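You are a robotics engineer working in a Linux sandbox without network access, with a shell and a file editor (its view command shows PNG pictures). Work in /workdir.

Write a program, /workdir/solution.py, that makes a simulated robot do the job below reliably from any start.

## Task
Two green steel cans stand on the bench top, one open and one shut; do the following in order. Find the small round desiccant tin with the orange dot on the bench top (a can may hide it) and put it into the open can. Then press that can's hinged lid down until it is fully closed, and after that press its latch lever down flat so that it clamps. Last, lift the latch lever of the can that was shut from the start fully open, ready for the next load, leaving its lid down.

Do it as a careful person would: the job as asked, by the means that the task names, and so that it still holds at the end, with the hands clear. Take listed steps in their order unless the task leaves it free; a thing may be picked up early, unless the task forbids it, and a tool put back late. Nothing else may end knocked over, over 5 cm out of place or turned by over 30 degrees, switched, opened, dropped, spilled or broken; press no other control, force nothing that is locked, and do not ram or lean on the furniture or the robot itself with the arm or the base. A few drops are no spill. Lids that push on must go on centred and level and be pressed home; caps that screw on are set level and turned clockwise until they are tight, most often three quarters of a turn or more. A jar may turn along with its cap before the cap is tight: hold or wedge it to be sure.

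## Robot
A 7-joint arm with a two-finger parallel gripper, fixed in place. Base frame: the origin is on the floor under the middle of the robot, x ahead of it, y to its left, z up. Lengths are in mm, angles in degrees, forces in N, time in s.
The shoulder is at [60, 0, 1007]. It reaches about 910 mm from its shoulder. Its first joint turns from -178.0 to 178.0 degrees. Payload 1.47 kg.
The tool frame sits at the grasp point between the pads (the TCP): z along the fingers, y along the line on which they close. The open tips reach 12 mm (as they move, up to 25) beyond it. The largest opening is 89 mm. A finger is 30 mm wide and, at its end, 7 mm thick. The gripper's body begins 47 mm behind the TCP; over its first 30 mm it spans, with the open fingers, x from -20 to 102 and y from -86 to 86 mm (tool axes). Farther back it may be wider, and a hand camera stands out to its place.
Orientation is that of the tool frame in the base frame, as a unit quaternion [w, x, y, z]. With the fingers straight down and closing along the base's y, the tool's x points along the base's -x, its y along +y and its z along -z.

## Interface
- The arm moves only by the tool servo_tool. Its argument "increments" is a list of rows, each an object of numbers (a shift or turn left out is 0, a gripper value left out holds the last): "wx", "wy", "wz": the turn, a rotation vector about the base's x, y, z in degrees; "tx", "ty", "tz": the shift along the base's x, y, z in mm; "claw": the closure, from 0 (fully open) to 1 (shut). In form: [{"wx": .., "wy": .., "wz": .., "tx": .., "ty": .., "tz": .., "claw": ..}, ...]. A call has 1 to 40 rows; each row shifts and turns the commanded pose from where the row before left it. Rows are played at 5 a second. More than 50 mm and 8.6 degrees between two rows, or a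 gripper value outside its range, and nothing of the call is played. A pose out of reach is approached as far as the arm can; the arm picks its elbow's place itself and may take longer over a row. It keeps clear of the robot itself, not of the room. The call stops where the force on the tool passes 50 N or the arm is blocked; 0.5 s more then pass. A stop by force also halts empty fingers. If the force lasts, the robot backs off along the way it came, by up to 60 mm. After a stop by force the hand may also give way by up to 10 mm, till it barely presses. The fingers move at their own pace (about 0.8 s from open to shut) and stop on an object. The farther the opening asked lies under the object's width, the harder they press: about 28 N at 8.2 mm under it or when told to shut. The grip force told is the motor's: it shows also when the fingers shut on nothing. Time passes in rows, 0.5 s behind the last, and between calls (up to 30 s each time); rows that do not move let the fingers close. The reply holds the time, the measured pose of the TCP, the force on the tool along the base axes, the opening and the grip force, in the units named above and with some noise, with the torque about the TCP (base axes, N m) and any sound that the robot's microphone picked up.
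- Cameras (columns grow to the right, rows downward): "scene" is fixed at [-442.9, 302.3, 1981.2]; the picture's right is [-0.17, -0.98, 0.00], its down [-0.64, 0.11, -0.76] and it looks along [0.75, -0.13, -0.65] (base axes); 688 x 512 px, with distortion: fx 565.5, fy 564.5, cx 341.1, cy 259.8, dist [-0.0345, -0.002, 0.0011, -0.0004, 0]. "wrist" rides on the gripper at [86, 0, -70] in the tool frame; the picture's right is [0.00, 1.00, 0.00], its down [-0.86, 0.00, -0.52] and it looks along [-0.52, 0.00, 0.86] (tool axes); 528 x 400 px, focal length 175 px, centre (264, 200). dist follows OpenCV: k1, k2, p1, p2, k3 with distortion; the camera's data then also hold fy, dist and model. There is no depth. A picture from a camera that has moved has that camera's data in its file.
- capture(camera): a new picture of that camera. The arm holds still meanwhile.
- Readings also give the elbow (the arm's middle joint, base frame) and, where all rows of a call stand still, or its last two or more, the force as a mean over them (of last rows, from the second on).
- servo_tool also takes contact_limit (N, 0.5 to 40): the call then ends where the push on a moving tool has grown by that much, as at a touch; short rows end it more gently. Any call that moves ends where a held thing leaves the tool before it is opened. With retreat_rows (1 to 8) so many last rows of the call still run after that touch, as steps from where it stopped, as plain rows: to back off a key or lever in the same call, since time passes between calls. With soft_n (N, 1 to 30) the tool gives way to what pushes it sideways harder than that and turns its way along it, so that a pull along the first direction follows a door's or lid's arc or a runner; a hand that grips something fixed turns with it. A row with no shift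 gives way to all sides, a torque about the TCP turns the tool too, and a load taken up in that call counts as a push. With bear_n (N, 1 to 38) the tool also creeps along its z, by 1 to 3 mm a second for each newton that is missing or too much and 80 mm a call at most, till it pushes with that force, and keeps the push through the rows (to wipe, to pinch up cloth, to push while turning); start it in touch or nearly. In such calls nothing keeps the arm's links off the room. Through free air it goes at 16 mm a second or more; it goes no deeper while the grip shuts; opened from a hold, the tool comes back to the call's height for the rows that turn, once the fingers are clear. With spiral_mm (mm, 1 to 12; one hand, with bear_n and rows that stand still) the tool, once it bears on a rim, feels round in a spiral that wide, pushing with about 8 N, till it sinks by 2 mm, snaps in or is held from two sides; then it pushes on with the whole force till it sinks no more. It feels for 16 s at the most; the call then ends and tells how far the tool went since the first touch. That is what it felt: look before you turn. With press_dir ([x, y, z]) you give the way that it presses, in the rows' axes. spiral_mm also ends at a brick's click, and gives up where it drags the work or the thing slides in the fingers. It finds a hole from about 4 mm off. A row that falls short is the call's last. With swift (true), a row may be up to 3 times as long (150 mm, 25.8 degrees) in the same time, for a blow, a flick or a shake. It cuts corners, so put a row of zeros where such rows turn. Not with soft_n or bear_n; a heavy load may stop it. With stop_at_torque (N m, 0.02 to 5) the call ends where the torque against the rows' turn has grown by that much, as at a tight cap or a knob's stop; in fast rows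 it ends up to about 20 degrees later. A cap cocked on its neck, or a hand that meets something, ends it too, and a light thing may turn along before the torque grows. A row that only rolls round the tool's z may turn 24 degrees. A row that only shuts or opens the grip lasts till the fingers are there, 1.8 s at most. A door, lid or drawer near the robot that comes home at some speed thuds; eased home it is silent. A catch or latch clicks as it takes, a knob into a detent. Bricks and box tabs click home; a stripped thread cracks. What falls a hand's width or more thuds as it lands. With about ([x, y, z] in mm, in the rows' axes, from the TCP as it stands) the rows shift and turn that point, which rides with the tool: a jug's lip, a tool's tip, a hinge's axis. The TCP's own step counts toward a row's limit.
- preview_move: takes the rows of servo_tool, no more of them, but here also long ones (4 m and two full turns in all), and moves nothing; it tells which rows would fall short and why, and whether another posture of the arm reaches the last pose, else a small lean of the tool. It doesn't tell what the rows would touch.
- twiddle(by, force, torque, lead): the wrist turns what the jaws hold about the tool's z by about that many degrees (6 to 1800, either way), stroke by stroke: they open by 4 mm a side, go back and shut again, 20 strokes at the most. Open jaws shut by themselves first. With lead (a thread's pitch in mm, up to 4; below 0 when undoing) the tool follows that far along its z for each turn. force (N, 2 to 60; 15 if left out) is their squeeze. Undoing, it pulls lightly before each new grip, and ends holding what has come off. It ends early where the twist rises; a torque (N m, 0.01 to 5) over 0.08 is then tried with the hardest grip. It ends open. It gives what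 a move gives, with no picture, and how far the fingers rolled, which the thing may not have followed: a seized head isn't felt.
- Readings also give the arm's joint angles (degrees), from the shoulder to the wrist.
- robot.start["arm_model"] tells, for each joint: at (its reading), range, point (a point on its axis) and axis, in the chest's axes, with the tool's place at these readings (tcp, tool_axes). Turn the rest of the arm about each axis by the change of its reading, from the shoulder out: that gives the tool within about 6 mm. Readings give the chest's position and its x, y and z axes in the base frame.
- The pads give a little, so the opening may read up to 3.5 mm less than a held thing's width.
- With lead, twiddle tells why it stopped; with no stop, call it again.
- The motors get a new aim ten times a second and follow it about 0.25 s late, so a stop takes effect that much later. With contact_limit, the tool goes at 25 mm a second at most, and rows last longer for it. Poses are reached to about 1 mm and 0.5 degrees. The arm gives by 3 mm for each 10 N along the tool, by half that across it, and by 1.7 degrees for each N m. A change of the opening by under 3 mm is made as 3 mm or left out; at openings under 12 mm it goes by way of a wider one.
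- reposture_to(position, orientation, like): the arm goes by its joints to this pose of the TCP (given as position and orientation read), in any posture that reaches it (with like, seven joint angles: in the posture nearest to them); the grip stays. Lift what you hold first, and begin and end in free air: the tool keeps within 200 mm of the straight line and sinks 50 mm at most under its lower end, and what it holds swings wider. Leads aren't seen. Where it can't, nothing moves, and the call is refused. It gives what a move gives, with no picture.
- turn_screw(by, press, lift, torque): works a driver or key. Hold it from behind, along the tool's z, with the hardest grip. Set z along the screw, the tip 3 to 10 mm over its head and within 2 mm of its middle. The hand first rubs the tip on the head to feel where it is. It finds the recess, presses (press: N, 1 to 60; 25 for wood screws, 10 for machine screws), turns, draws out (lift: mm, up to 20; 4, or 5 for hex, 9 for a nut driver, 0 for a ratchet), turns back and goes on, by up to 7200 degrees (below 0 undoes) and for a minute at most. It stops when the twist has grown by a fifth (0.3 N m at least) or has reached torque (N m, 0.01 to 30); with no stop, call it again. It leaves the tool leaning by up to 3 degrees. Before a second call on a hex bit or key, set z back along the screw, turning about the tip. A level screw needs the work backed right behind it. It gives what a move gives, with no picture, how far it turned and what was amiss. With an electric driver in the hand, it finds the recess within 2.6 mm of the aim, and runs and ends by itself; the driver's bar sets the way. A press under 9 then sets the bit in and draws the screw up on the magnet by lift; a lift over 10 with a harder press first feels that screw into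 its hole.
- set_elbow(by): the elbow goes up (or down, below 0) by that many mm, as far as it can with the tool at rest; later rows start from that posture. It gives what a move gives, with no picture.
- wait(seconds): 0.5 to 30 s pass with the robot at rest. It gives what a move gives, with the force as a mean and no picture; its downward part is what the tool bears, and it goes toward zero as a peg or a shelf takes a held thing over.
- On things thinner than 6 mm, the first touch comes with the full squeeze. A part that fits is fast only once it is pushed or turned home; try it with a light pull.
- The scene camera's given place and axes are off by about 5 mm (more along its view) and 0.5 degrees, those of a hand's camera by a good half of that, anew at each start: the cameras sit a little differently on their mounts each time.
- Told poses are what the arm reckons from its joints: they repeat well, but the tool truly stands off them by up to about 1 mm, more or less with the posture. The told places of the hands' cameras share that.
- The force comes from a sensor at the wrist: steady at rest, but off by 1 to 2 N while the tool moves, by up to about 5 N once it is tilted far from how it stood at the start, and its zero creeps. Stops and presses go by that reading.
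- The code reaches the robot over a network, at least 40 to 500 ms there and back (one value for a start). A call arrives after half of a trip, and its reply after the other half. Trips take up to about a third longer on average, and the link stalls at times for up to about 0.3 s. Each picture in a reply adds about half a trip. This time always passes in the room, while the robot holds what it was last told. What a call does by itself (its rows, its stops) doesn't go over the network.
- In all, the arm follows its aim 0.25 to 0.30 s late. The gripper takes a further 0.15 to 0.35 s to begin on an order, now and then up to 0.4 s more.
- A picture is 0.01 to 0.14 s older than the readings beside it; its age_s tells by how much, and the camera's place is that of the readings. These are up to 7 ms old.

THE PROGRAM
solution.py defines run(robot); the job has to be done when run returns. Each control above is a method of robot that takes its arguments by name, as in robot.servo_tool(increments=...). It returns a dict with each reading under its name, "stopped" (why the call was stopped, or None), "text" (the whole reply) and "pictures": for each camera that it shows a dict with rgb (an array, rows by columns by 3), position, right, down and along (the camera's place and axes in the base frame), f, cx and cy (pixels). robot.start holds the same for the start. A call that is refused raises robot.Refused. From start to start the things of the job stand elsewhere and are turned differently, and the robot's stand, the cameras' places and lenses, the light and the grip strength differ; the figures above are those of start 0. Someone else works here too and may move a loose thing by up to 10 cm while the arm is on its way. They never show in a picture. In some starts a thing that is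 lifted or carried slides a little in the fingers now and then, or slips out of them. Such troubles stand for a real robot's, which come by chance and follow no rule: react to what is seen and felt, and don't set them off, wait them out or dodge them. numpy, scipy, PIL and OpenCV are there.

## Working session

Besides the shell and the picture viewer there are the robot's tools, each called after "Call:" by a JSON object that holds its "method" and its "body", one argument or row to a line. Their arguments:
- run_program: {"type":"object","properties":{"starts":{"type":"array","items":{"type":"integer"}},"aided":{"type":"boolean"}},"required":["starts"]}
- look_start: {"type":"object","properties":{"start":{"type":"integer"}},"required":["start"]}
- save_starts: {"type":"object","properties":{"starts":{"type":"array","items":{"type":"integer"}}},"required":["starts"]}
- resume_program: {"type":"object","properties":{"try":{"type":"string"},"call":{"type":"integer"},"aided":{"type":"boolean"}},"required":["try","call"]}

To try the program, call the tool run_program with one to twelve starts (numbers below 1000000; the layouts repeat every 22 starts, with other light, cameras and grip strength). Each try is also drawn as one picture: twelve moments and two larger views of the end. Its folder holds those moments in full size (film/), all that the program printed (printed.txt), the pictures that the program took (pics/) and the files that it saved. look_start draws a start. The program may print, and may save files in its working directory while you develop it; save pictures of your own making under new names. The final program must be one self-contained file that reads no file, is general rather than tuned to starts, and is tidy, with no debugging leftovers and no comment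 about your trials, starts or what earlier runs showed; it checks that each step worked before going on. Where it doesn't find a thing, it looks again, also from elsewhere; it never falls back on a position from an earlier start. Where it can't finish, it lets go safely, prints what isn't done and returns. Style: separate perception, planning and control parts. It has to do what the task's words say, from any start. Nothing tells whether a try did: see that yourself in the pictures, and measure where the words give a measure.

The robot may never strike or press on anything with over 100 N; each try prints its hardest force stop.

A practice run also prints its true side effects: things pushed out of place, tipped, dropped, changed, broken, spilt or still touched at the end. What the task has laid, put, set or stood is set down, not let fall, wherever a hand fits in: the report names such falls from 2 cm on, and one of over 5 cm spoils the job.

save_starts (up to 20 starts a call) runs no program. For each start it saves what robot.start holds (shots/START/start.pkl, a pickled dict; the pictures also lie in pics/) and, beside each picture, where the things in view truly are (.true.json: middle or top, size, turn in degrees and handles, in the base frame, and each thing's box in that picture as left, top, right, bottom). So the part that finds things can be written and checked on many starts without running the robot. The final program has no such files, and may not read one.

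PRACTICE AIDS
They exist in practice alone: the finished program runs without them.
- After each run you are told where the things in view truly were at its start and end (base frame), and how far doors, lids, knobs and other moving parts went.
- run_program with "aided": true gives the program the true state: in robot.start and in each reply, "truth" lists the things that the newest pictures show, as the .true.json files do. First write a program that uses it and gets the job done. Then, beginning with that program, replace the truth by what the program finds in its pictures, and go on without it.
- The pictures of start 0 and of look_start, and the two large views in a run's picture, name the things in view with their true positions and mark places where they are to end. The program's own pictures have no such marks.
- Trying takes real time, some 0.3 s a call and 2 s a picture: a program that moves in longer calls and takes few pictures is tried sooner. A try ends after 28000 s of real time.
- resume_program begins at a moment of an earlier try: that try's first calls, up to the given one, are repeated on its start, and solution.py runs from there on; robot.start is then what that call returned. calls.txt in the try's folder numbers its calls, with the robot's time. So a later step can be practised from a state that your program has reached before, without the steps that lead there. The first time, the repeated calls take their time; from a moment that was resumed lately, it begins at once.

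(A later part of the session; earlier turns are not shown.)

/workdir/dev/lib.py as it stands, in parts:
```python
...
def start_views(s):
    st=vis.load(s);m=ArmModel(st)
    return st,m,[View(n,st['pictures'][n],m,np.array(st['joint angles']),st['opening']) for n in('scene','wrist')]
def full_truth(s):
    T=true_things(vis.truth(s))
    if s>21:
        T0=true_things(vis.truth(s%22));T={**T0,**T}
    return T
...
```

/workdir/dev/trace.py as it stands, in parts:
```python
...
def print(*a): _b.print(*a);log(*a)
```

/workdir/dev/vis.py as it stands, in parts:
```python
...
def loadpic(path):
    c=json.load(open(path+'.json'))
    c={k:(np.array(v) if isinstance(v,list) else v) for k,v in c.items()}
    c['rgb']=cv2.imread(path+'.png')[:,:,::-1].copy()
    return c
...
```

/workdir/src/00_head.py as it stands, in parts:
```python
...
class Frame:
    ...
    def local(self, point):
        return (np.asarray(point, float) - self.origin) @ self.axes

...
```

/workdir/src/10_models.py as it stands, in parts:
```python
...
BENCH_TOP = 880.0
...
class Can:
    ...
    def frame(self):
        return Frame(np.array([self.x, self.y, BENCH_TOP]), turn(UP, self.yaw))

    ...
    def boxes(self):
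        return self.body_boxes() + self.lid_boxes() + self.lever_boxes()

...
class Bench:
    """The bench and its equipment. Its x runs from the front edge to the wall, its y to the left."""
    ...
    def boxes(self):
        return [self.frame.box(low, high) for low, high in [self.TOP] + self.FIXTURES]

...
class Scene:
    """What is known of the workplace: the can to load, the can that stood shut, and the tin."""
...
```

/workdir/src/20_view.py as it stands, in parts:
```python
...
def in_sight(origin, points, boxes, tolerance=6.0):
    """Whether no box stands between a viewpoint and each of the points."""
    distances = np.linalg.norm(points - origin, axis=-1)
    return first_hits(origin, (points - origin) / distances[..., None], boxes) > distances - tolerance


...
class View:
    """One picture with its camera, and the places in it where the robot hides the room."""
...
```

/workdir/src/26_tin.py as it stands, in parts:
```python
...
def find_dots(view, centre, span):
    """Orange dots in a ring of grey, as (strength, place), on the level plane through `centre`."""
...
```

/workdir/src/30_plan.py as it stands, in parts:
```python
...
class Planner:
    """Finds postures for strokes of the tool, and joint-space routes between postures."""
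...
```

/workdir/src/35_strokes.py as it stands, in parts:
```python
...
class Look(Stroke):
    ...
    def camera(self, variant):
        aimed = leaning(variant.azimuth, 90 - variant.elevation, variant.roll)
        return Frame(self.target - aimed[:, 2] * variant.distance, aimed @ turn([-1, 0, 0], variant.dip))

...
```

View /workdir/tmp/a.png

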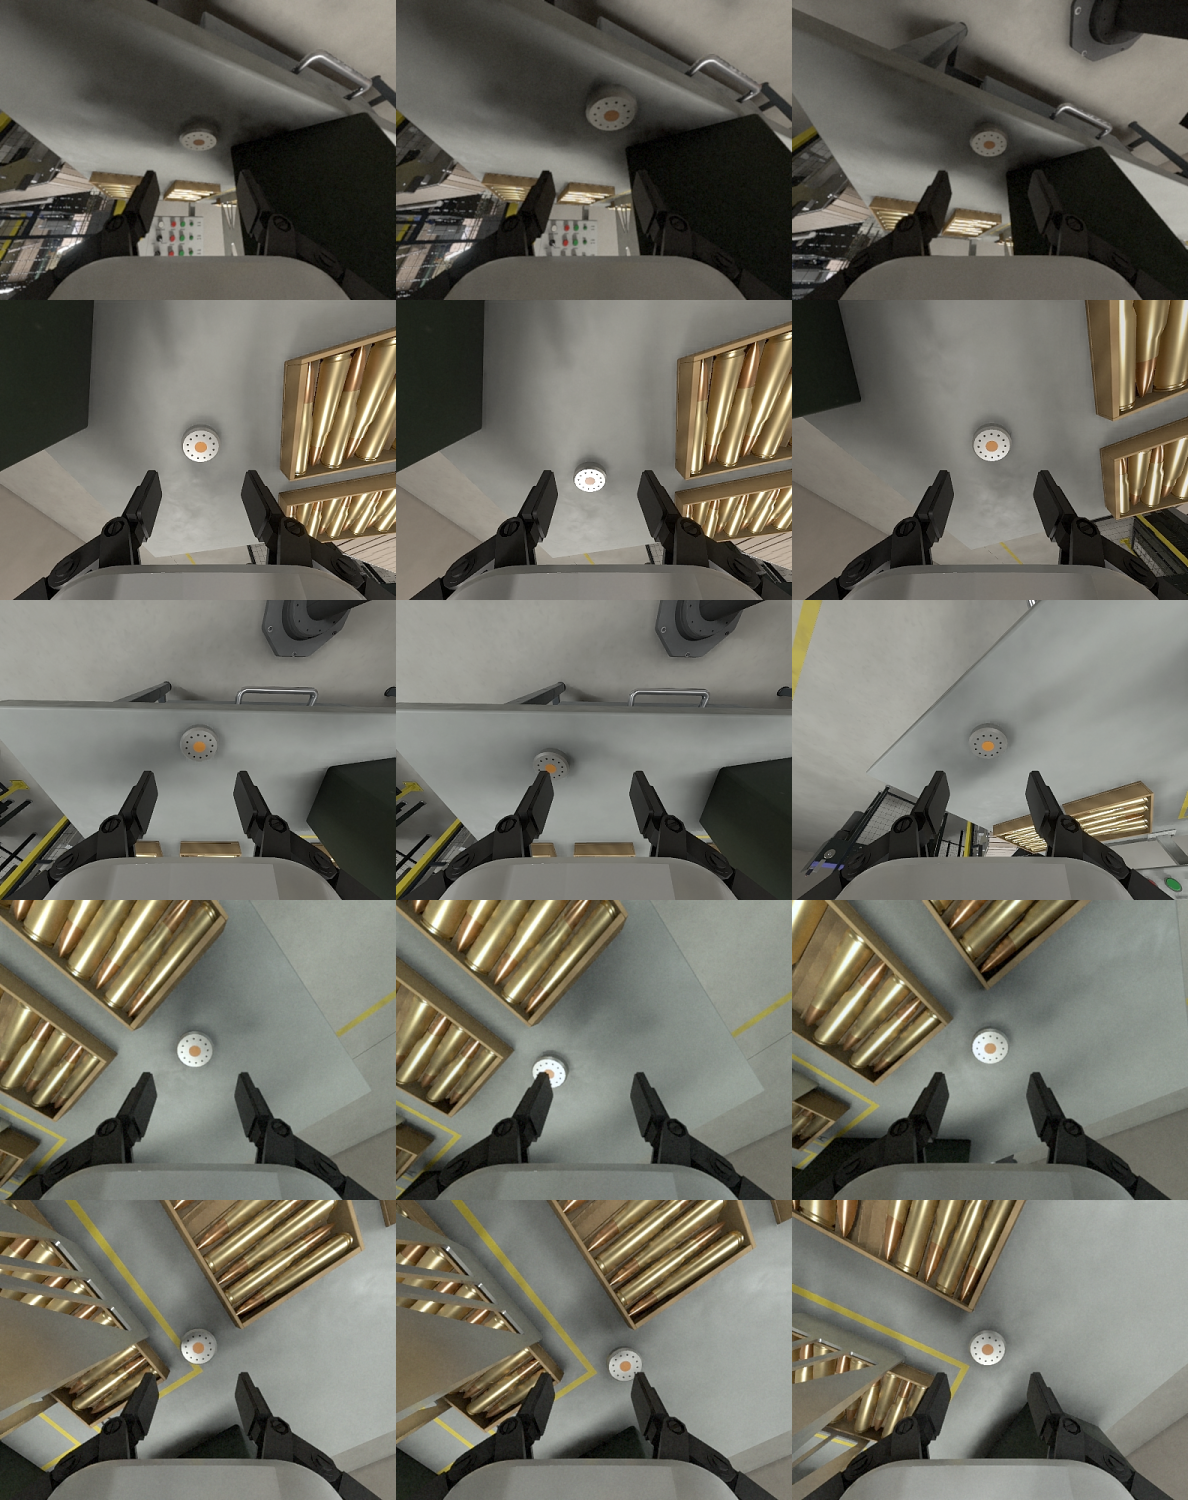

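```bash
cd /workdir && grep -l "slipped\|could not be lifted" runs/*/printed.txt | while read f; do echo "== $f: $(grep -h '^While\|^Not done\|^The job' $f | sort | uniq -c | sed 's/While putting the tin into the open can//' | tr '\n' ';' | cut -c1-300)"; done; ls -d runs/0[2-4]*_start* | wc -l; cat runs/041_start1009/printed.txt | uniq -c; sed -n 15,45p runs/041_start1009/calls.txt
```

```text
== runs/029_start112/printed.txt:       1 The job is done.;      1 : the tin could not be lifted;
== runs/029_start114/printed.txt:       1 The job is done.;      1 : the arm was stopped on its way: the held thing left the tool; the commanded pose is now the measured one;      3 : the tin could not be lifted;
== runs/037_start166/printed.txt:       1 The job is done.;      2 : the arm was stopped on its way: the held thing left the tool; the commanded pose is now the measured one;      1 : the tin could not be lifted;
== runs/040_start198/printed.txt:       1 The job is done.;      1 : the tin could not be lifted;
109
      1 While putting the tin into the open can: the arm was stopped on its way: the held thing left the tool; the commanded pose is now the measured one
     15 While putting the tin into the open can: no way was found for the arm
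      1 Not done: putting the tin into the open can; closing that can's lid; clamping its latch; lifting the other can's latch lever
15 34.8 s reposture_to
16 36.0 s reposture_to
17 37.9 s reposture_to
18 39.1 s reposture_to
19 40.4 s reposture_to
20 42.3 s reposture_to
21 42.6 s capture
22 42.9 s capture
23 46.5 s servo_tool
24 50.1 s servo_tool
25 52.3 s servo_tool
26 54.3 s servo_tool
27 60.7 s reposture_to
28 63.3 s reposture_to
29 65.4 s reposture_to
30 66.8 s reposture_to
31 67.0 s capture
32 67.4 s capture
33 73.7 s servo_tool
34 74.9 s reposture_to
35 76.0 s reposture_to
36 78.0 s reposture_to
37 79.9 s reposture_to
38 81.0 s reposture_to
39 82.9 s reposture_to
40 84.2 s reposture_to
41 84.4 s capture
42 84.8 s capture
43 88.2 s capture
44 88.6 s capture
45 92.4 s capture
```

```bash
cd /workdir && cat src/00_head.py | sed -n 1,96p; sed -n 150,268p src/10_models.py
```

```text
"""Put the desiccant tin into the open can, shut and latch that can, then unlatch the other can.

Parts: geometry and models, perception, planning, control, and the job itself.
Lengths are in mm, angles in degrees, forces in N; positions are in the robot's base frame.
"""
from copy import deepcopy
from dataclasses import dataclass, replace
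from types import SimpleNamespace

import cv2
import numpy as np
from scipy import ndimage
from scipy.spatial.transform import Rotation

UP = np.array([0.0, 0.0, 1.0])


class Failure(Exception):
    """A step could not be carried out."""


# ======================================================================================
# Geometry
# ======================================================================================

def unit(vector):
    vector = np.asarray(vector, float)
    return vector / np.linalg.norm(vector, axis=-1, keepdims=True)


def turn(axis, angle):
    """Rotation matrix for a turn about a unit axis."""
    return Rotation.from_rotvec(np.radians(angle) * np.asarray(axis, float)).as_matrix()


def turn_between(start, end):
    """Rotation vector, in degrees, that takes one orientation to another."""
    return np.degrees(Rotation.from_matrix(end @ np.swapaxes(start, -1, -2)).as_rotvec())


def tool_axes(fingers, camera_side):
    """Tool orientation whose z runs along `fingers` and whose x leans to `camera_side`."""
    z = unit(fingers)
    x = unit(camera_side - z * np.dot(camera_side, z))
    return np.column_stack([x, np.cross(z, x), z])


def wrap(angle):
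    return (angle + 180.0) % 360.0 - 180.0


@dataclass(frozen=True)
class Frame:
    """A rigid pose: an origin and three axes (the columns of `axes`)."""
    origin: np.ndarray
    axes: np.ndarray

    def point(self, local):
        return np.asarray(local, float) @ self.axes.T + self.origin

    def local(self, point):
        return (np.asarray(point, float) - self.origin) @ self.axes

    def child(self, origin, axes):
        return Frame(self.point(origin), self.axes @ axes)

    def shifted(self, shift):
        return Frame(self.origin + shift, self.axes)

    def box(self, low, high):
        low, high = np.asarray(low, float), np.asarray(high, float)
        return Box(self.point((low + high) / 2), self.axes, (high - low) / 2)


@dataclass(frozen=True)
class Box:
    centre: np.ndarray
    axes: np.ndarray
    half: np.ndarray


BASE = Frame(np.zeros(3), np.eye(3))


def reading_pose(reading):
    """The tool's pose in one of the robot's replies."""
    w, x, y, z = reading["orientation"]
    return Frame(np.array(reading["position"], float), Rotation.from_quat([x, y, z, w]).as_matrix())


def camera_pose(picture):
    """A camera's pose as told with its picture: x to the right, y down, z along the view."""
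    return Frame(np.array(picture["position"], float),
                 np.column_stack([unit(picture[key]) for key in ("right", "down", "along")]))


    """Kinematics of the arm and a cover of spheres for it, for whole batches of postures."""
    # (link, end, end, radius), with all joints at zero and measured from the shoulder
    CAPSULES = [
        (0, (0, 0, -130), (0, 0, 0), 52), (0, (0, 0, 0), (0, 40, 0), 52),
        (1, (0, 70, 0), (0, 70, 115), 52), (1, (0, 35, 120), (0, 0, 125), 52),
        (2, (0, 0, 185), (0, 0, 240), 50), (2, (40, 25, 285), (52, -15, 293), 52),
        (3, (52, -65, 293), (-20, -65, 378), 50), (3, (-25, -25, 380), (-25, 8, 380), 50),
        (3, (-25, 0, 425), (-25, 0, 463), 46),
        (4, (-25, -5, 500), (-25, -60, 573), 42), (4, (-25, -60, 605), (-25, -55, 635), 42),
        (5, (-25, -15, 635), (-25, 22, 635), 46), (5, (-62, 5, 640), (-101, 0, 632), 47),
        (5, (-70, 0, 675), (-101, 0, 675), 44)]
    # (centre, radius) in the tool frame: flange, gripper body, side box, camera stalk and camera
    HAND = ([((0, 0, -168), 42), ((0, -44, -160), 13), ((0, 14, -135), 39), ((0, -14, -135), 39),
             ((2, 20, -103), 35), ((2, -20, -103), 35), ((5, 28, -72), 28), ((5, -28, -72), 28),
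             ((5, 0, -72), 28), ((-45, 0, -84), 21), ((-45, 0, -106), 21),
             ((50, 0, -108), 11), ((68, 0, -96), 11), ((92, 0, -80), 21)])
    STAND = [((-140, -140, 0), (175, 215, 742)), ((-132, 138, 742), (-68, 202, 1500)),
             ((-165, 50, 1470), (-30, 285, 1610))]
    OPEN, PAD_HALF_WIDTH, PAD_THICKNESS = 89.0, 16.0, 7.0

    def __init__(self, start):
        model = start["arm_model"]
        chest = Frame(np.array(start["chest position"]), np.array(start["chest axes"]).T)
        points, axes = np.array(model["point"], float), unit(model["axis"])
        tcp, tool = np.array(model["tcp"], float), np.array(model["tool_axes"], float)
        for i, angle in enumerate(model["at"]):
            back, pivot = turn(axes[i], -angle), points[i].copy()
            points[i:], axes[i:] = (points[i:] - pivot) @ back.T + pivot, axes[i:] @ back.T
            tcp, tool = (tcp - pivot) @ back.T + pivot, tool @ back.T
        self.points, self.axes = chest.point(points), axes @ chest.axes.T
        self.tool = chest.child(tcp, Rotation.from_matrix(tool.T).as_matrix())
        self.low, self.high = np.array(model["range"], float).T
        self.cross = np.cross(np.eye(3), self.axes[:, None])
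        self.shoulder = self.points[1]
        hand, camera = reading_pose(start), camera_pose(start["pictures"]["wrist"])
        self.camera = Frame(hand.local(camera.origin), hand.axes.T @ camera.axes)
        cover = []
        for link, a, b, radius in self.CAPSULES:
            count = int(np.linalg.norm(np.subtract(b, a)) // 45) + 2
            cover += [(link, centre, radius) for centre in np.linspace(a, b, count) + self.shoulder]
        self.arm_spheres = len(cover)
        cover += [(6, self.tool.point(centre), radius) for centre, radius in self.HAND]
        self.link = np.array([c[0] for c in cover] + [6] * len(self.finger_spheres(0)))
        self.centres = np.array([c[1] for c in cover])
        self.radii = np.array([c[2] for c in cover] + [r for _, r in self.finger_spheres(0)], float)
        self.is_pad = np.arange(len(self.link)) >= len(self.link) - 14

    @staticmethod
    def tip_reach(opening):
        """How far the finger tips stand beyond the TCP."""
        return np.sqrt(55.0 ** 2 - (opening / 2 - 9) ** 2) - 30.0

    @classmethod
    def finger_spheres(cls, opening):
        """Spheres on the finger linkage; the last fourteen cover the pads."""
        y, tip = opening / 2, cls.tip_reach(opening)
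        swing = np.arcsin((y - 9) / 55) + np.radians(20)
        linkage = [((0, 35 + 46 * np.sin(swing), 46 * np.cos(swing) - 91), 9), ((0, y + 24, tip - 60), 14),
                   ((0, y + 12, tip - 42), 15)]
        pads = [((x, y + 3.5, tip - back), 5) for back in (5, 26) for x in (-11, 0, 11)]
        pads.append(((0, y + 7, tip - 24), 8))
        return [((x, side * y, z), r) for part in (linkage, pads) for side in (1, -1) for (x, y, z), r in part]

    @classmethod
    def hand_outline(cls, opening):
        """Corner pairs, in the tool frame, of boxes round the gripper's body and fingers."""
        y, tip = opening / 2, cls.tip_reach(opening)
        finger = [((-17, y - 2, tip - 40), (17, y + 10, tip + 2)), ((-19, y - 6, tip - 64), (19, y + 30, tip - 30)),
                  ((-19, 5, -70), (19, y + 48, tip - 52))]
        mirrored = [((low[0], -high[1], low[2]), (high[0], -low[1], high[2])) for low, high in finger]
        return [((-22, -54, -110), (36, 54, -47))] + finger + mirrored

    def links(self, postures):
        """Rotation and shift of each link from its zero place: (n, 7, 3, 3) and (n, 7, 3)."""
        angles = np.radians(np.atleast_2d(postures))[..., None, None]
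        own = np.eye(3) + np.sin(angles) * self.cross + (1 - np.cos(angles)) * (self.cross @ self.cross)
        shifts = self.points - np.einsum("nkij,kj->nki", own, self.points)
        for k in range(1, 7):
            shifts[:, k] = shifts[:, k - 1] + np.einsum("nij,nj->ni", own[:, k - 1], shifts[:, k])
            own[:, k] = own[:, k - 1] @ own[:, k]
        return own, shifts

    def tool_poses(self, postures):
        turns, shifts = self.links(postures)
        return turns[:, 6] @ self.tool.origin + shifts[:, 6], turns[:, 6] @ self.tool.axes

    def tool_frame(self, posture):
        positions, axes = self.tool_poses(posture)
        return Frame(positions[0], axes[0])

    def elbows(self, postures):
        turns, shifts = self.links(postures)
        return turns[:, 2] @ self.points[3] + shifts[:, 2]

    def spheres(self, postures, opening):
        turns, shifts = self.links(postures)
        fingers = self.tool.point([centre for centre, _ in self.finger_spheres(opening)])
        centres = np.vstack([self.centres, fingers])
        return np.einsum("nsij,sj->nsi", turns[:, self.link], centres) + shifts[:, self.link]

    def solve(self, postures, positions, axes, steps):
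        """Least-motion steps towards tool poses. Returns the postures and which of them got there."""
        postures = np.array(postures, float)
        for step in range(steps + 1):
            turns, shifts = self.links(postures)
            tcp = turns[:, 6] @ self.tool.origin + shifts[:, 6]
            error = np.hstack([(positions - tcp) / 200,
                               np.radians(turn_between(turns[:, 6] @ self.tool.axes, axes))])
            if step == steps:
                return postures, np.linalg.norm(error, axis=1) < 0.004
            spin = np.einsum("nkij,kj->nki", turns, self.axes)
            lever = tcp[:, None] - np.einsum("nkij,kj->nki", turns, self.points) - shifts
            jacobian = np.concatenate([np.cross(spin, lever) / 200, spin], axis=2)
            normal = np.swapaxes(jacobian, 1, 2) @ jacobian + 1e-3 * np.eye(6)
            change = np.degrees(jacobian @ np.linalg.solve(normal, error[..., None]))[..., 0]
            change /= np.maximum(1, np.abs(change).max(axis=1, keepdims=True) / 25)
            postures = np.clip(postures + change, self.low, self.high)
```

```bash
cd /workdir && cat src/30_plan.py src/40_ctrl.py; cat dev/trace.py
```

```text
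# ======================================================================================
# Planning
# ======================================================================================

class Obstacles:
    """Boxes to keep clear of. The finger pads may touch those given as `touched`."""

    def __init__(self, boxes, touched=()):
        every = list(boxes) + list(touched)
        self.axes = np.hstack([box.axes for box in every]).astype(np.float32)
        self.offsets = np.concatenate([box.centre @ box.axes for box in every]).astype(np.float32)
        self.halves = np.concatenate([box.half for box in every]).astype(np.float32)
        self.solid = len(boxes)

    def distances(self, points):
        """Signed distance of each point to each box."""
        beyond = np.abs(points.astype(np.float32) @ self.axes - self.offsets) - self.halves
        x, y, z = beyond[..., 0::3], beyond[..., 1::3], beyond[..., 2::3]
        outside = np.sqrt(np.maximum(x, 0) ** 2 + np.maximum(y, 0) ** 2 + np.maximum(z, 0) ** 2)
        return outside + np.minimum(np.maximum(np.maximum(x, y), z), 0)


@dataclass(frozen=True)
class Waypoint:
    pose: Frame
    obstacles: Obstacles
    opening: float


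@dataclass(frozen=True)
class Plan:
    """A way to do a stroke: which variant, the posture to begin in and the room it leaves."""
    stroke: object
    variant: SimpleNamespace
    posture: np.ndarray
    room: float
    score: float

    @property
    def poses(self):
        """The tool's poses in each phase of the stroke."""
        return {name: [waypoint.pose for waypoint in phase] for name, phase in self.stroke.phases(self.variant)}

    def resembles(self, other):
        return np.abs(self.posture - other.posture).max() < 20


class Planner:
    """Finds postures for strokes of the tool, and joint-space routes between postures."""
    ARM_PADDING = 12.0
    ROUTE_ROOM = 30.0
    JOINT_RESERVE, LEAST_BEND, EASY_BACK_LEAN = 6.0, 28.0, 45.0
    JOINT_WEIGHTS = np.array([1.0, 1.0, 0.8, 0.8, 0.5, 0.5, 0.25])

    def __init__(self, model):
        self.model = model
        self.random = np.random.default_rng(0)
        self.stand = Obstacles([BASE.box(low, high) for low, high in model.STAND])
        self.low, self.high = model.low.copy(), model.high
        self.low[3] = self.LEAST_BEND
        index = np.arange(len(model.link))
        self.padded = model.radii + self.ARM_PADDING * (index < model.arm_spheres)
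        gap = model.link[None] - model.link[:, None]
        outreach = np.linalg.norm(model.tool.local(model.spheres(np.zeros(7), model.OPEN)[0])[:, :2], axis=1)
        apart = (gap >= 3) | ((gap == 2) & (model.link[None] == 6) & (outreach[None] > 50))
        self.pairs = np.nonzero(apart & ~model.is_pad[None])

    def clearances(self, postures, obstacles, opening):
        """Two least clearances for each posture: from the obstacles, and from them and the robot itself."""
        model = self.model
        centres = model.spheres(postures, opening).astype(np.float32)
        gaps = obstacles.distances(centres) - self.padded[:, None]
        gaps[:, model.is_pad, obstacles.solid:] = np.inf
        stand = (self.stand.distances(centres).min(2) - model.radii)[:, model.link > 1].min(1)
        a, b = self.pairs
        own = (np.linalg.norm(centres[:, a] - centres[:, b], axis=2) - model.radii[a] - model.radii[b]).min(1)
        outer = gaps.min((1, 2))
        return np.column_stack([outer, np.min([outer, 2 * (stand - 30), 3 * (own - 15)], axis=0)])

    def room(self, postures, obstacles, opening):
        return self.clearances(postures, obstacles, opening).min(1)

    def slack(self, postures):
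        """Least distance of any joint from its limit; the elbow also keeps off full stretch."""
        return np.minimum(postures - self.low, self.high - postures).min(-1)

    def distance(self, a, b):
        return np.linalg.norm((a - b) * self.JOINT_WEIGHTS, axis=-1)

    def follow(self, postures, strokes, floor=-np.inf):
        """Predict the arm along one stroke per posture.

        Returns the least room and joint slack on the way, and the last postures. A stroke is
        given up, with no room at all, where the arm cannot follow or its room is under `floor`.
        """
        postures = np.array(postures, float)
        room, slack = np.full(len(postures), np.inf), np.full(len(postures), np.inf)
        for k, waypoint in enumerate(strokes[0]):
            live = np.flatnonzero(room > floor)
            if not len(live):
                break
            positions = np.array([strokes[i][k].pose.origin for i in live])
            axes = np.array([strokes[i][k].pose.axes for i in live])
            moved, reached = self.model.solve(postures[live], positions, axes, 4)
            reached &= np.abs(moved - postures[live]).max(1) < 35
            here = self.room(moved, waypoint.obstacles, waypoint.opening)
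            room[live] = np.where(reached, np.minimum(room[live], here), -np.inf)
            slack[live] = np.minimum(slack[live], self.slack(moved))
            postures[live] = moved
        return room, slack, postures

    def plans(self, current, *strokes, rounds=6):
        """Rank ways to do one of the strokes, for an arm that is now in the posture `current`.

        Each round draws variants at random and then varies the best ones found so far.
        """
        found = [[] for _ in strokes]
        for _ in range(rounds):
            for stroke, best in zip(strokes, found):
                variants = [stroke.draw(self.random) for _ in range(stroke.DRAWS)]
                best += self._assess(current, stroke, variants)
                for spread in (0.08, 0.04, 0.02):
                    best.sort(key=lambda plan: -plan.score)
                    parents = [plan for plan in best[:10] for _ in range(8)]
                    variants = [stroke.vary(plan.variant, spread, self.random) for plan in parents]
                    guesses = self.random.normal([plan.posture for plan in parents], 4)
                    best += self._assess(current, stroke, variants, guesses)
                if any(plan.room > 0.75 * stroke.AMPLE_ROOM for plan in best):
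                    break
            else:
                continue
            break
        fit = [plan for best in found for plan in best if plan.room > plan.stroke.LEAST_ROOM]
        return sorted(fit, key=lambda plan: -plan.score)

    def adjust(self, current, stroke, variant):
        """The best plan near a variant that begins about where the arm is now, or None."""
        variants = [variant] + [stroke.vary(variant, spread, self.random) for spread in (0.005, 0.01, 0.02) * 30]
        plans = self._assess(current, stroke, variants, np.tile(current, (len(variants), 1)))
        here = self.model.tool_frame(current).origin
        near = [plan for plan in plans if plan.room > stroke.LEAST_ROOM and np.abs(plan.posture - current).max() < 20
                and np.linalg.norm(stroke.first_pose(plan.variant).origin - here) < 25]
        return max(near, key=lambda plan: plan.score, default=None)

    def _assess(self, current, stroke, variants, guesses=None):
        """Plans for the variants that the arm can follow, even where they leave too little room."""
        model, seeds = self.model, 3 if guesses is None else 1
        if not variants:
            return []
        which = np.repeat(np.arange(len(variants)), seeds)
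        first = [stroke.first_pose(variant) for variant in variants]
        positions, axes = np.array([f.origin for f in first])[which], np.array([f.axes for f in first])[which]
        if guesses is None:
            guesses = self.random.normal([0, 0, 0, 80, 0, 80, 0], [50, 30, 60, 20, 70, 35, 90], (len(which), 7))
            guesses[:, 0] += np.degrees(np.arctan2(positions[:, 1], positions[:, 0])) - guesses[:, 2]
            guesses[::seeds] = current
        postures, reached = model.solve(np.clip(guesses, model.low, model.high), positions, axes, 8 * seeds)
        keep = np.flatnonzero(reached & (self.slack(postures) > self.JOINT_RESERVE))
        if not len(keep):
            return []
        ways = {i: stroke.waypoints(variants[i]) for i in set(which[keep])}
        room, slack, _ = self.follow(postures[keep], [ways[i] for i in which[keep]], -25)
        found = []
        for i, free, spare in zip(keep, room, slack):
            if free > -25 and spare > self.JOINT_RESERVE:
                variant = variants[which[i]]
                score = (60 * min(free / stroke.AMPLE_ROOM, 1) + min(spare, 20) - stroke.penalty(variant)
                         - 0.08 * self.distance(postures[i], current)
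                         - 0.5 * max(-postures[i, 1] - self.EASY_BACK_LEAN, 0))
                found.append(Plan(stroke, variant, postures[i], float(free), float(score)))
        return found

    def route(self, start, goal, obstacles, opening, allowed=None):
        """Postures that lead from start to goal on straight joint moves, or None.

        Both clearances keep ROUTE_ROOM, less near an end that has less. `allowed` may rule out postures.
        """
        ends = np.array([start, goal])
        end_room = self.clearances(ends, obstacles, opening) - 2

        def free(postures):
            away = self.distance(postures[:, None], ends)
            needed = np.minimum((end_room + 0.5 * away[..., None]).min(1), self.ROUTE_ROOM)
            fine = (self.clearances(postures, obstacles, opening) >= needed).all(1)
            return fine if allowed is None else fine & (allowed(postures) | (away.min(1) < 1))

        def reach(a, b):
            """How far one can go from a towards b, as a fraction."""
            shares = np.linspace(0, 1, int(self.distance(a, b) / 2) + 2)
            blocked = np.flatnonzero(~free(a + shares[1:, None] * (b - a)))
            return shares[blocked[0]] if len(blocked) else 1.0

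        if reach(start, goal) == 1:
            return [goal]
        routes = []
        for _ in range(3):
            nodes = self._connect(start, goal, reach)
            if nodes is None:
                break
            routes.append(self._shorten(nodes, reach))
        if not routes:
            return None
        return min(routes, key=lambda r: self.distance(np.array(r[1:]), np.array(r[:-1])).sum() + 10 * len(r))[1:]

    def _connect(self, start, goal, reach):
        """Grow a tree from each end until the two meet."""
        trees = [([start], [-1]), ([goal], [-1])]

        def grow(tree, target, limit):
            nodes, parents = tree
            near = int(np.argmin(self.distance(np.array(nodes), target)))
            span = self.distance(nodes[near], target)
            aim = nodes[near] + (target - nodes[near]) * min(1, limit / max(span, 1e-6))
            share = reach(nodes[near], aim)
            if share == 1 or share * min(span, limit) > 4:
                nodes.append(nodes[near] + (aim - nodes[near]) * (1 if share == 1 else 0.8 * share))
                parents.append(near)
                return share
            return 0

        def branch(tree):
            nodes, parents = tree
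            chain, i = [], len(nodes) - 1
            while i >= 0:
                chain.append(nodes[i])
                i = parents[i]
            return chain

        low, high = self.low + self.JOINT_RESERVE, self.high - self.JOINT_RESERVE
        for i in range(900):
            middle = start + self.random.random() * (goal - start)
            spread = self.random.uniform(5, 20 + i / 12) / np.sqrt(self.JOINT_WEIGHTS)
            mine, other = trees[i % 2], trees[1 - i % 2]
            if grow(mine, np.clip(self.random.normal(middle, spread), low, high), 35):
                if grow(other, mine[0][-1], np.inf) == 1:
                    return branch(trees[0])[::-1] + branch(trees[1])[1:]
        return None

    def _shorten(self, nodes, reach):
        """Drop needless corners and draw the others in."""
        nodes = list(nodes)
        for _ in range(4):
            i = 1
            while i < len(nodes) - 1:
                if reach(nodes[i - 1], nodes[i + 1]) == 1:
                    del nodes[i]
                    continue
                drawn = 0.7 * nodes[i] + 0.15 * (nodes[i - 1] + nodes[i + 1])
                if reach(nodes[i - 1], drawn) == 1 and reach(drawn, nodes[i + 1]) == 1:
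                    nodes[i] = drawn
                i += 1
        return nodes

    def legs(self, start, goal):
        """Split a joint move into legs on which the tool stays near a straight line and the elbow sinks little."""
        track, _ = self.model.tool_poses(np.linspace(start, goal, 9))
        bulge = np.linalg.norm(track - np.linspace(track[0], track[-1], 9), axis=1).max()
        sag = min(track[0, 2], track[-1, 2]) - track[:, 2].min()
        drop = -np.diff(self.model.elbows([start, goal])[:, 2])[0]
        if bulge < 90 and max(sag, drop) < 25 and np.abs(goal - start)[:6].max() < 100:
            return [goal]
        middle = (start + goal) / 2
        return self.legs(start, middle) + self.legs(middle, goal)


# ======================================================================================
# Control
# ======================================================================================

class Arm:
    """Drives the robot. Keeps its latest reply, the pose it was told to take and the way it came there."""

    def __init__(self, robot, planner):
        self.robot, self.planner, self.model = robot, planner, planner.model
        self.reading = robot.start
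        self.aim, self.trail, self.clicks = self.pose, [], 0

    @property
    def pose(self):
        return reading_pose(self.reading)

    @property
    def posture(self):
        return np.array(self.reading["joint angles"], float)

    @property
    def opening(self):
        return float(self.reading["opening"])

    def holds(self, width):
        return self.reading["grasp_force"] > 4 and -5 < self.opening - width < 3

    def _call(self, control, aim, **arguments):
        """Use one of the robot's controls. False if it was stopped or fell short of `aim`."""
        try:
            self.reading = getattr(self.robot, control)(**arguments)
        except self.robot.Refused:
            return False
        self.clicks += any("heard" in line and "click" in line for line in self.reading["text"].splitlines())
        arrived = not self.reading["stopped"] and np.linalg.norm(self.pose.origin - aim.origin) < 8
        self.aim = aim if arrived else self.pose
        return arrived

    def move(self, poses, speed=100.0, **options):
        """Go through tool poses on straight lines, at `speed` mm/s. False if the move ended early."""
        rows, aims = [], [self.aim]
        for pose in poses:
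            at = aims[-1]
            shift, spin = pose.origin - at.origin, turn_between(at.axes, pose.axes)
            count = int(max(np.linalg.norm(shift) / (speed / 5), np.linalg.norm(spin) / 5)) + 1
            rows += [dict(zip(("tx", "ty", "tz", "wx", "wy", "wz"), (np.r_[shift, spin] / count).tolist()))] * count
            aims += [Frame(at.origin + shift * k / count, turn(spin, k / count) @ at.axes) for k in range(1, count + 1)]
        for first in range(0, len(rows), 40):
            way = aims[first:first + 41]
            arrived = self._call("servo_tool", way[-1], increments=rows[first:first + 40], **options)
            gaps = [np.linalg.norm(pose.origin - self.pose.origin) for pose in way]
            self.trail += way[:-1] if arrived else way[:max(int(np.argmin(gaps)), 1)]
            if not arrived:
                return False
        return True

    def back_out(self):
        """Go back the way the tool came since it was last in free air."""
        way, self.trail = self.trail[::-1], []
        self.move(way)
        self.trail = []

    def grip(self, opening):
        self._call("servo_tool", self.aim, increments=[{"claw": float(np.clip(1 - opening / self.model.OPEN, 0, 1))}])

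    def unload(self):
        """Sink by small steps until what the hand had lifted a little comes to rest."""
        load = self.reading["ft_force"][2]
        for _ in range(12):
            self.move([self.aim.shifted(-UP * 0.8)])
            if self.reading["ft_force"][2] > load + 1.1:
                return

    def travel(self, goal, obstacles, opening=None, allowed=None):
        """Bring the arm to a posture through free air, and the fingers to an opening. False if there is no way."""
        self.trail = []
        regrip = opening is not None and abs(opening - self.opening) > 3
        if regrip and self.planner.room(self.posture, obstacles, opening)[0] > 10:
            self.grip(opening)
            regrip = False
        for _ in range(3):
            route = self.planner.route(self.posture, goal, obstacles, self.opening, allowed)
            if route is None:
                return False
            legs = [leg for a, b in zip([self.posture] + route, route) for leg in self.planner.legs(a, b)]
            if all(self._go_by_joints(leg) for leg in legs) or self._stands_at(self.model.tool_frame(goal)):
                if regrip:
                    self.grip(opening)
                return True
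        return False

    def _stands_at(self, pose):
        shift, spin = pose.origin - self.pose.origin, turn_between(self.pose.axes, pose.axes)
        return np.linalg.norm(shift) < 8 and np.linalg.norm(spin) < 3

    def _go_by_joints(self, posture):
        """One straight joint move, halved where it is refused. False if it ended in another posture."""
        pose = self.model.tool_frame(posture)
        x, y, z, w = Rotation.from_matrix(pose.axes).as_quat().tolist()
        before = self.reading
        arrived = self._call("reposture_to", pose, position=pose.origin.tolist(), orientation=[w, x, y, z],
                             like=posture.tolist())
        if self.reading is before:
            middle = (self.posture + posture) / 2
            return np.abs(posture - middle).max() > 5 and self._go_by_joints(middle) and self._go_by_joints(posture)
        if self.reading["stopped"]:
            raise Failure("the arm was stopped on its way: " + self.reading["stopped"])
        return arrived and np.abs(self.posture - posture).max() < 15

    def picture(self, camera):
        return self.robot.capture(camera=camera)["pictures"][camera]




# ---- development tracing (not part of the final program)
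def _wrap(cls,name,after):
    f=getattr(cls,name)
    def g(self,*a,**k):
        t=_time.process_time();r=f(self,*a,**k);after(self,r,a,_time.process_time()-t);return r
    setattr(cls,name,g)
def _pl(p): return ' '.join((type(p.stroke).__name__,' '.join('%s=%.0f'%(a[:5],b) for a,b in vars(p.variant).items()),'room %.1f score %.0f'%(p.room,p.score),str(p.posture.round().astype(int).tolist()))) if p else None
def _cans(o):
    if not o.tracker: return None
    return ' '.join('%s lid %.0f +-%.1f'%(o.tracker.can(i).place,o.tracker.can(i).lid,o.tracker.doubt(i)) for i in(0,1))+' cam %s'%o.tracker.state[6:9]
_wrap(Planner,'plans',lambda s,r,a,t:log('  plans',len(r),'%.1fs'%t,_pl(r[0] if r else None)))
_wrap(Planner,'adjust',lambda s,r,a,t:log('  adjust',_pl(r)))
_wrap(Planner,'route',lambda s,r,a,t:(r is None or t>2) and log('  route',r and len(r),'%.1fs'%t))
_wrap(Observer,'find_cans',lambda s,r,a,t:log('  find_cans','%.1fs'%t,len(r),_cans(s)))
_wrap(Observer,'follow_cans',lambda s,r,a,t:log('  follow','%.1fs'%t,'MOVED' if r else '',_cans(s)))
_wrap(Observer,'find_tin',lambda s,r,a,t:log('  find_tin',r,s.tin))
_wrap(Observer,'lever_angle',lambda s,r,a,t:log('  lever',a[1],r))
import pickle as _pickle
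_REC=[];_SPY=[None];_count={'wrist':0,'scene':0}
_view=Observer.view
def _v(self,name,picture,posture,opening):
    v=_view(self,name,picture,posture,opening);v.rec=(name,_count[name],posture,opening,v.white);_count[name]+=1;return v
Observer.view=_v
_follow=Observer.follow_cans
def _f(self,views):
    t=self.tracker
    _REC.append(dict(views=[v.rec for v in views],state=t.state.copy(),cov=t.covariance.copy(),shapes=[tuple(map(float,(c.x,c.y,c.yaw,c.lid,c.lever))) for c in t.shapes],bench=(self.bench.frame.origin,self.bench.frame.axes),truth=_SPY[0].truth))
    return _follow(self,views)
Observer.follow_cans=_f
_run=run
def run(robot):
    spy=_SPY[0]=Spy(robot);_run(spy);print('refused',spy.bad)
    _pickle.dump((_REC,{k:v for k,v in robot.start.items() if k!='pictures'}),open('rec.pkl','wb'))
def print(*a): _b.print(*a);log(*a)
```

```bash
cd /workdir && sed -n 1,150p src/10_models.py; cat dev/sub.py; sed -n 1,80p dev/dbg.py
```

```text
# ======================================================================================
# Models of the things, the workplace and the robot
# ======================================================================================

BENCH_TOP = 880.0
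TIN_RADIUS, TIN_HEIGHT = 26.0, 14.0
LOAD, SPARE = 0, 1  # the can that takes the tin, and the can that stands shut


@dataclass(frozen=True)
class Can:
    """A steel can. Its own x runs from the hinge to the latch, its z up from the bench top."""
    x: float
    y: float
    yaw: float
    lid: float = 0.0
    lever: float = 0.0

    HALF_LENGTH, HALF_WIDTH, HEIGHT, WALL = 147.5, 77.6, 183.0, 2.6
    LID_OPEN, LEVER_OPEN = 103.0, 70.0
    LID_LENGTH, LID_HALF_WIDTH, LID_TOP, LID_SKIRT = 302.0, 81.0, 7.0, -9.0
    HANDLE_HEIGHT, HANDLE_RADIUS = 24.0, 5.0
    LEVER_HALF_WIDTH, LEVER_FACE, LEVER_BEND, LIP_LENGTH = 28.5, 6.5, -65.5, 20.0

    @property
    def frame(self):
        return Frame(np.array([self.x, self.y, BENCH_TOP]), turn(UP, self.yaw))

    @property
    def lid_frame(self):
        """At the hinge; x runs along the lid, z out of its top."""
        return self.frame.child([-150.5, 0, 181], turn([0, -1, 0], self.lid))

    @property
    def lever_frame(self):
        """At the lever's pivot; the lever hangs along -z, and x points out of its face."""
        return self.lid_frame.child([305.5, 0, 3], turn([0, -1, 0], self.lever))

    @property
    def lip_frame(self):
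        """Like the lever's frame, for the lip that flares out from the lever's end."""
        return self.lever_frame.child([5.2, 0, self.LEVER_BEND], turn([0, -1, 0], 43))

    def body_boxes(self):
        """The four walls, or one block where the lid is down."""
        a, b, h, w = self.HALF_LENGTH, self.HALF_WIDTH, self.HEIGHT, self.WALL
        if self.lid == 0:
            return [self.frame.box((-a, -b, 0), (a, b, h))]
        spans = [((-a, -b, 0), (a, w - b, h)), ((-a, b - w, 0), (a, b, h)),
                 ((-a, -b, 0), (w - a, b, h)), ((a - w, -b, 0), (a, b, h))]
        return [self.frame.box(low, high) for low, high in spans]

    def lid_boxes(self):
        b = self.LID_HALF_WIDTH
        return [self.lid_frame.box((0, -b, self.LID_SKIRT), (self.LID_LENGTH, b, self.LID_TOP)),
                self.lid_frame.box((80, -self.HANDLE_RADIUS, 0),
                                   (221, self.HANDLE_RADIUS, self.HANDLE_HEIGHT + self.HANDLE_RADIUS))]

    def lever_boxes(self):
        b = self.LEVER_HALF_WIDTH
        return [self.lever_frame.box((-4, -b, self.LEVER_BEND), (self.LEVER_FACE, b, 4)),
                self.lip_frame.box((-1.3, -b, -self.LIP_LENGTH), (1.3, b, 0))]

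    def boxes(self):
        return self.body_boxes() + self.lid_boxes() + self.lever_boxes()

    def outline_boxes(self):
        """What makes the can's outline in a picture: the body as a block, the lid, its skirts, the lever."""
        b, lid = self.LID_HALF_WIDTH, self.lid_frame
        return replace(self, lid=0).body_boxes() + [
            lid.box((0, -b, self.LID_TOP - 4), (self.LID_LENGTH, b, self.LID_TOP)),
            lid.box((0, -b, self.LID_SKIRT), (self.LID_LENGTH, 2 - b, self.LID_TOP)),
            lid.box((0, b - 2, self.LID_SKIRT), (self.LID_LENGTH, b, self.LID_TOP)),
            self.lever_frame.box((4, -self.LEVER_HALF_WIDTH, self.LEVER_BEND),
                                 (self.LEVER_FACE, self.LEVER_HALF_WIDTH, 1)),
            self.lever_boxes()[1]]

    def rim(self):
        """Points round the top of the body, just clear of it."""
        a, b, z = self.HALF_LENGTH, self.HALF_WIDTH, self.HEIGHT + 6
        corners = np.array([(a, b, z), (-a, b, z), (-a, -b, z), (a, -b, z)])
        return self.frame.point(np.linspace(corners, np.roll(corners, 1, 0), 5, endpoint=False).reshape(-1, 3))

    def covers(self, points, margin=0.0):
        """Whether points lie over the can's footprint, widened by `margin`."""
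        limits = np.array([self.HALF_LENGTH, self.HALF_WIDTH]) + margin
        return (np.abs(self.frame.local(points)[..., :2]) < limits).all(-1)

    @property
    def place(self):
        return np.array([self.x, self.y, self.yaw])

    def moved_to(self, place):
        return replace(self, x=float(place[0]), y=float(place[1]), yaw=float(wrap(place[2])))


class Bench:
    """The bench and its equipment. Its x runs from the front edge to the wall, its y to the left."""
    TOP, SPARE_PLACE = ((0, -900, -40), (800, 800, 0)), 320.0
    TRAYS = [((332, y - 78, 0), (588, y + 78, 28)) for y in (-345, -605, -805)]
    FIXTURES = TRAYS + [
        ((-45, -900, -260), (800, 800, -40)),      # drawers and their handles
        ((380, -435, 0), (528, -257, 335)),        # metal frame
        ((640, -350, 0), (750, -190, 25)),         # mat with samples
        ((620, -900, 0), (800, -440, 420)),        # control panel
        ((260, 190, 0), (700, 500, 125)),          # scale
        ((620, -80, 0), (800, 800, 420)),          # things along the wall
        ((800, -1500, -880), (1000, 1500, 1500)),  # wall
        ((380, -1500, -880), (800, -920, 420)),    # conveyor
    ]

    def __init__(self, spare_can):
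        """The spare can stands square to the bench, with its latch to the front."""
        self.frame = spare_can.frame.child([self.SPARE_PLACE, 0, 0], turn(UP, 180))

    def has_in_place(self, spare_can):
        return np.linalg.norm(self.frame.local(spare_can.frame.origin) - [self.SPARE_PLACE, 0, 0]) < 20

    def boxes(self):
        return [self.frame.box(low, high) for low, high in [self.TOP] + self.FIXTURES]

    def tray_tops(self):
        return self.frame.point([(x, y, high[2]) for low, high in self.TRAYS
                                 for x in np.linspace(low[0], high[0], 8)[1:-1]
                                 for y in np.linspace(low[1], high[1], 6)[1:-1]])

    def holds(self, points, inset=0.0):
        """Whether points lie over the bench top, at least `inset` from its edges."""
        local = self.frame.local(points)[..., :2]
        return ((local > np.add(self.TOP[0][:2], inset)) & (local < np.subtract(self.TOP[1][:2], inset))).all(-1)


@dataclass
class Scene:
    """What is known of the workplace: the can to load, the can that stood shut, and the tin."""
    bench: Bench
    load_can: Can
    spare_can: Can
    tin: np.ndarray = None

    @property
    def cans(self):
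        return self.load_can, self.spare_can

    def boxes(self):
        return self.bench.boxes() + self.load_can.boxes() + self.spare_can.boxes()


class ArmModel:
    """Kinematics of the arm and a cover of spheres for it, for whole batches of postures."""
def sub(p,*pairs):
    s=open('/workdir/'+p).read()
    for a,b in pairs:
        assert s.count(a)==1,(p,a,s.count(a))
        s=s.replace(a,b)
    open('/workdir/'+p,'w').write(s)
# ---- development helpers
import time as _time
np.set_printoptions(precision=1,suppress=True,linewidth=170)
import builtins as _b
def log(*a):
    with open('trace.txt','a') as f: _b.print(*a,file=f)
class Spy:
    def __init__(s,robot,verbose=True): s.r=robot;s.start=robot.start;s.Refused=robot.Refused;s.truth=robot.start.get('truth');s.v=verbose;s.n=0;s.bad=0;s.known={};s.keep(s.truth)
    def keep(s,T):
        if not T: return
        s.truth=T
    def __getattr__(s,name):
        f=getattr(s.r,name)
        def call(**k):
            try: r=f(**k)
            except s.r.Refused as e:
                log('REFUSED',name,e,np.array(k.get('like',[])).round());s.bad+=1;raise
            s.n+=1;s.keep(r.get('truth'))
            if 'position' in r and s.v:
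                extra=''
                if name=='reposture_to':
                    dq=np.abs(np.array(r['joint angles'])-k['like']).max();extra=' dq %.0f'%dq
                    if dq>10 or r['stopped']: extra+=' like %s to %s %s'%tuple(np.round(k[a],n).tolist() for a,n in(('like',1),('position',1),('orientation',4)))
                snd=[l[:60] for l in r['text'].split('\n') if l.split(':')[0] not in ('time','position','orientation','ft_force','torque','opening','grasp_force','joint angles','elbow','chest position','chest axes','mean force',"joints allow a turn about the tool's z of")]
                log(f"#{s.n} {name[:5]} t{r['time']:.0f}",np.array(r['position']),'F',np.array(r['ft_force']),'op',r['opening'],r['grasp_force'],'q',np.array(r['joint angles']).round().astype(int).tolist(),extra,snd or '',
                      [t['now'] for t in (s.truth or []) if t['name'].startswith('can l')])
            return r
        return call
def true_things(T):
    out={}
    for t in T:
        if 'desiccant' in t['name']: out['tin']=np.array(t['centre'])
    lids=[t for t in T if t['name']=='can lid'];levers=[t for t in T if t['name']=='can latch']
    for t in T:
        if t['name'].startswith('waiting') and 'centre' in t:
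            yaw=t['yaw']+90;u=turn(UP,yaw)[:,0];c=np.array(t['centre'])-4.5*u
            lid=[l for l in lids if np.linalg.norm(np.array(l['pivot'][:2])-(c-150.5*u)[:2])<20]
            can=Can(c[0],c[1],yaw,lid[0]['now'] if lid else 103.)
            lev=[l for l in levers if np.linalg.norm(np.array(l['pivot'])-can.lever_frame.origin)<20]
            out['open']=replace(can,lever=lev[0]['now'] if lev else 70.)
    for l in levers:
        if 'open' in out and np.linalg.norm(np.array(l['pivot'])-out['open'].lever_frame.origin)<20: continue
        if l['pivot'][2]>1100: continue
        u=np.cross(UP,unit(l['axis']));c=np.array(l['pivot'])-155*u
        out['shut']=Can(c[0],c[1],np.degrees(np.arctan2(u[1],u[0])),0,l['now'])
    return out
def true_bench(shut): return Bench(shut)
```

```bash
cd /workdir && cat > tmp/t16.py <<'E'
exec(open('dev/lib.py').read())
st,m,V=start_views(19);T=full_truth(19);P=Planner(m);q=np.array(st['joint angles'])
b=Bench(T['shut']);sc=Scene(b,T['open'],T['shut'])
print(sorted(glob.glob('runs/041_start1009/pics/*_wrist.png'))[:12])
for f in sorted(glob.glob('runs/041_start1009/pics/*_wrist.png'))[3:9]:
    p=vis.loadpic(f[:-4]);v=View('wrist',p,m,q,88)
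    for h in (14,31):
        d=sorted(find_dots(v,np.r_[600,0,BENCH_TOP+h],900),key=lambda d:-d[0])[:2]
        print(f[-13:],h,np.round(p['position']),[(round(a,2),np.round(c,1),b.frame.local(c).round(),in_sight(v.camera.origin,c[None],sc.boxes())[0]) for a,c in d])
E
python3 tmp/t16.py; grep -n "def in_sight" -A14 src/20_view.py
```

```text
['runs/041_start1009/pics/000_wrist.png', 'runs/041_start1009/pics/004_wrist.png', 'runs/041_start1009/pics/007_wrist.png', 'runs/041_start1009/pics/010_wrist.png', 'runs/041_start1009/pics/027_wrist.png', 'runs/041_start1009/pics/041_wrist.png', 'runs/041_start1009/pics/053_wrist.png', 'runs/041_start1009/pics/055_wrist.png', 'runs/041_start1009/pics/057_wrist.png', 'runs/041_start1009/pics/059_wrist.png', 'runs/041_start1009/pics/061_wrist.png', 'runs/041_start1009/pics/063_wrist.png']
010_wrist.png 14 [ 255.  545. 1382.] []
010_wrist.png 31 [ 255.  545. 1382.] []
027_wrist.png 14 [ 861. -132. 1072.] [(0.41, array([ 828.1, -126. ,  894. ]), array([  96., -825.,   14.]), np.True_)]
027_wrist.png 31 [ 861. -132. 1072.] [(0.41, array([ 831.2, -126.6,  911. ]), array([  98., -828.,   31.]), np.True_)]
041_wrist.png 14 [ 602.  178. 1487.] [(0.3, array([676.7, 328. , 894. ]), array([ 310., -397.,   14.]), np.True_)]
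041_wrist.png 31 [ 602.  178. 1487.] [(0.28, array([674.5, 323.7, 911. ]), array([ 306., -399.,   31.]), np.True_)]
053_wrist.png 14 [ 640.  231. 1036.] [(0.36, array([682.1, 334.4, 894. ]), array([ 319., -396.,   14.]), np.True_)]
053_wrist.png 31 [ 640.  231. 1036.] [(0.12, array([677.1, 322.1, 911. ]), array([ 307., -402.,   31.]), np.True_)]
055_wrist.png 14 [ 640.  231. 1037.] [(0.36, array([682. , 334.3, 894. ]), array([ 319., -397.,   14.]), np.True_)]
055_wrist.png 31 [ 640.  231. 1037.] [(0.12, array([677.1, 322. , 911. ]), array([ 306., -402.,   31.]), np.True_)]
057_wrist.png 14 [ 640.  231. 1037.] [(0.36, array([682.1, 334.3, 894. ]), array([ 319., -397.,   14.]), np.True_)]
057_wrist.png 31 [ 640.  231. 1037.] [(0.27, array([677.1, 322. , 911. ]), array([ 306., -402.,   31.]), np.True_)]
23:def in_sight(origin, points, boxes, tolerance=6.0):
24-    """Whether no box stands between a viewpoint and each of the points."""
25-    distances = np.linalg.norm(points - origin, axis=-1)
26-    return first_hits(origin, (points - origin) / distances[..., None], boxes) > distances - tolerance
27-
28-
29-def sample(image, pixels):
30-    """Bilinear values of an image at an array of (column, row) places."""
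31-    places = np.asarray(pixels, np.float32).reshape(-1, 2)[:, ::-1].T
32-    return ndimage.map_coordinates(image, places, order=1, mode="nearest").reshape(np.shape(pixels)[:-1])
33-
34-
35-class View:
36-    """One picture with its camera, and the places in it where the robot hides the room."""
37-    MASK_STEP = 4
```

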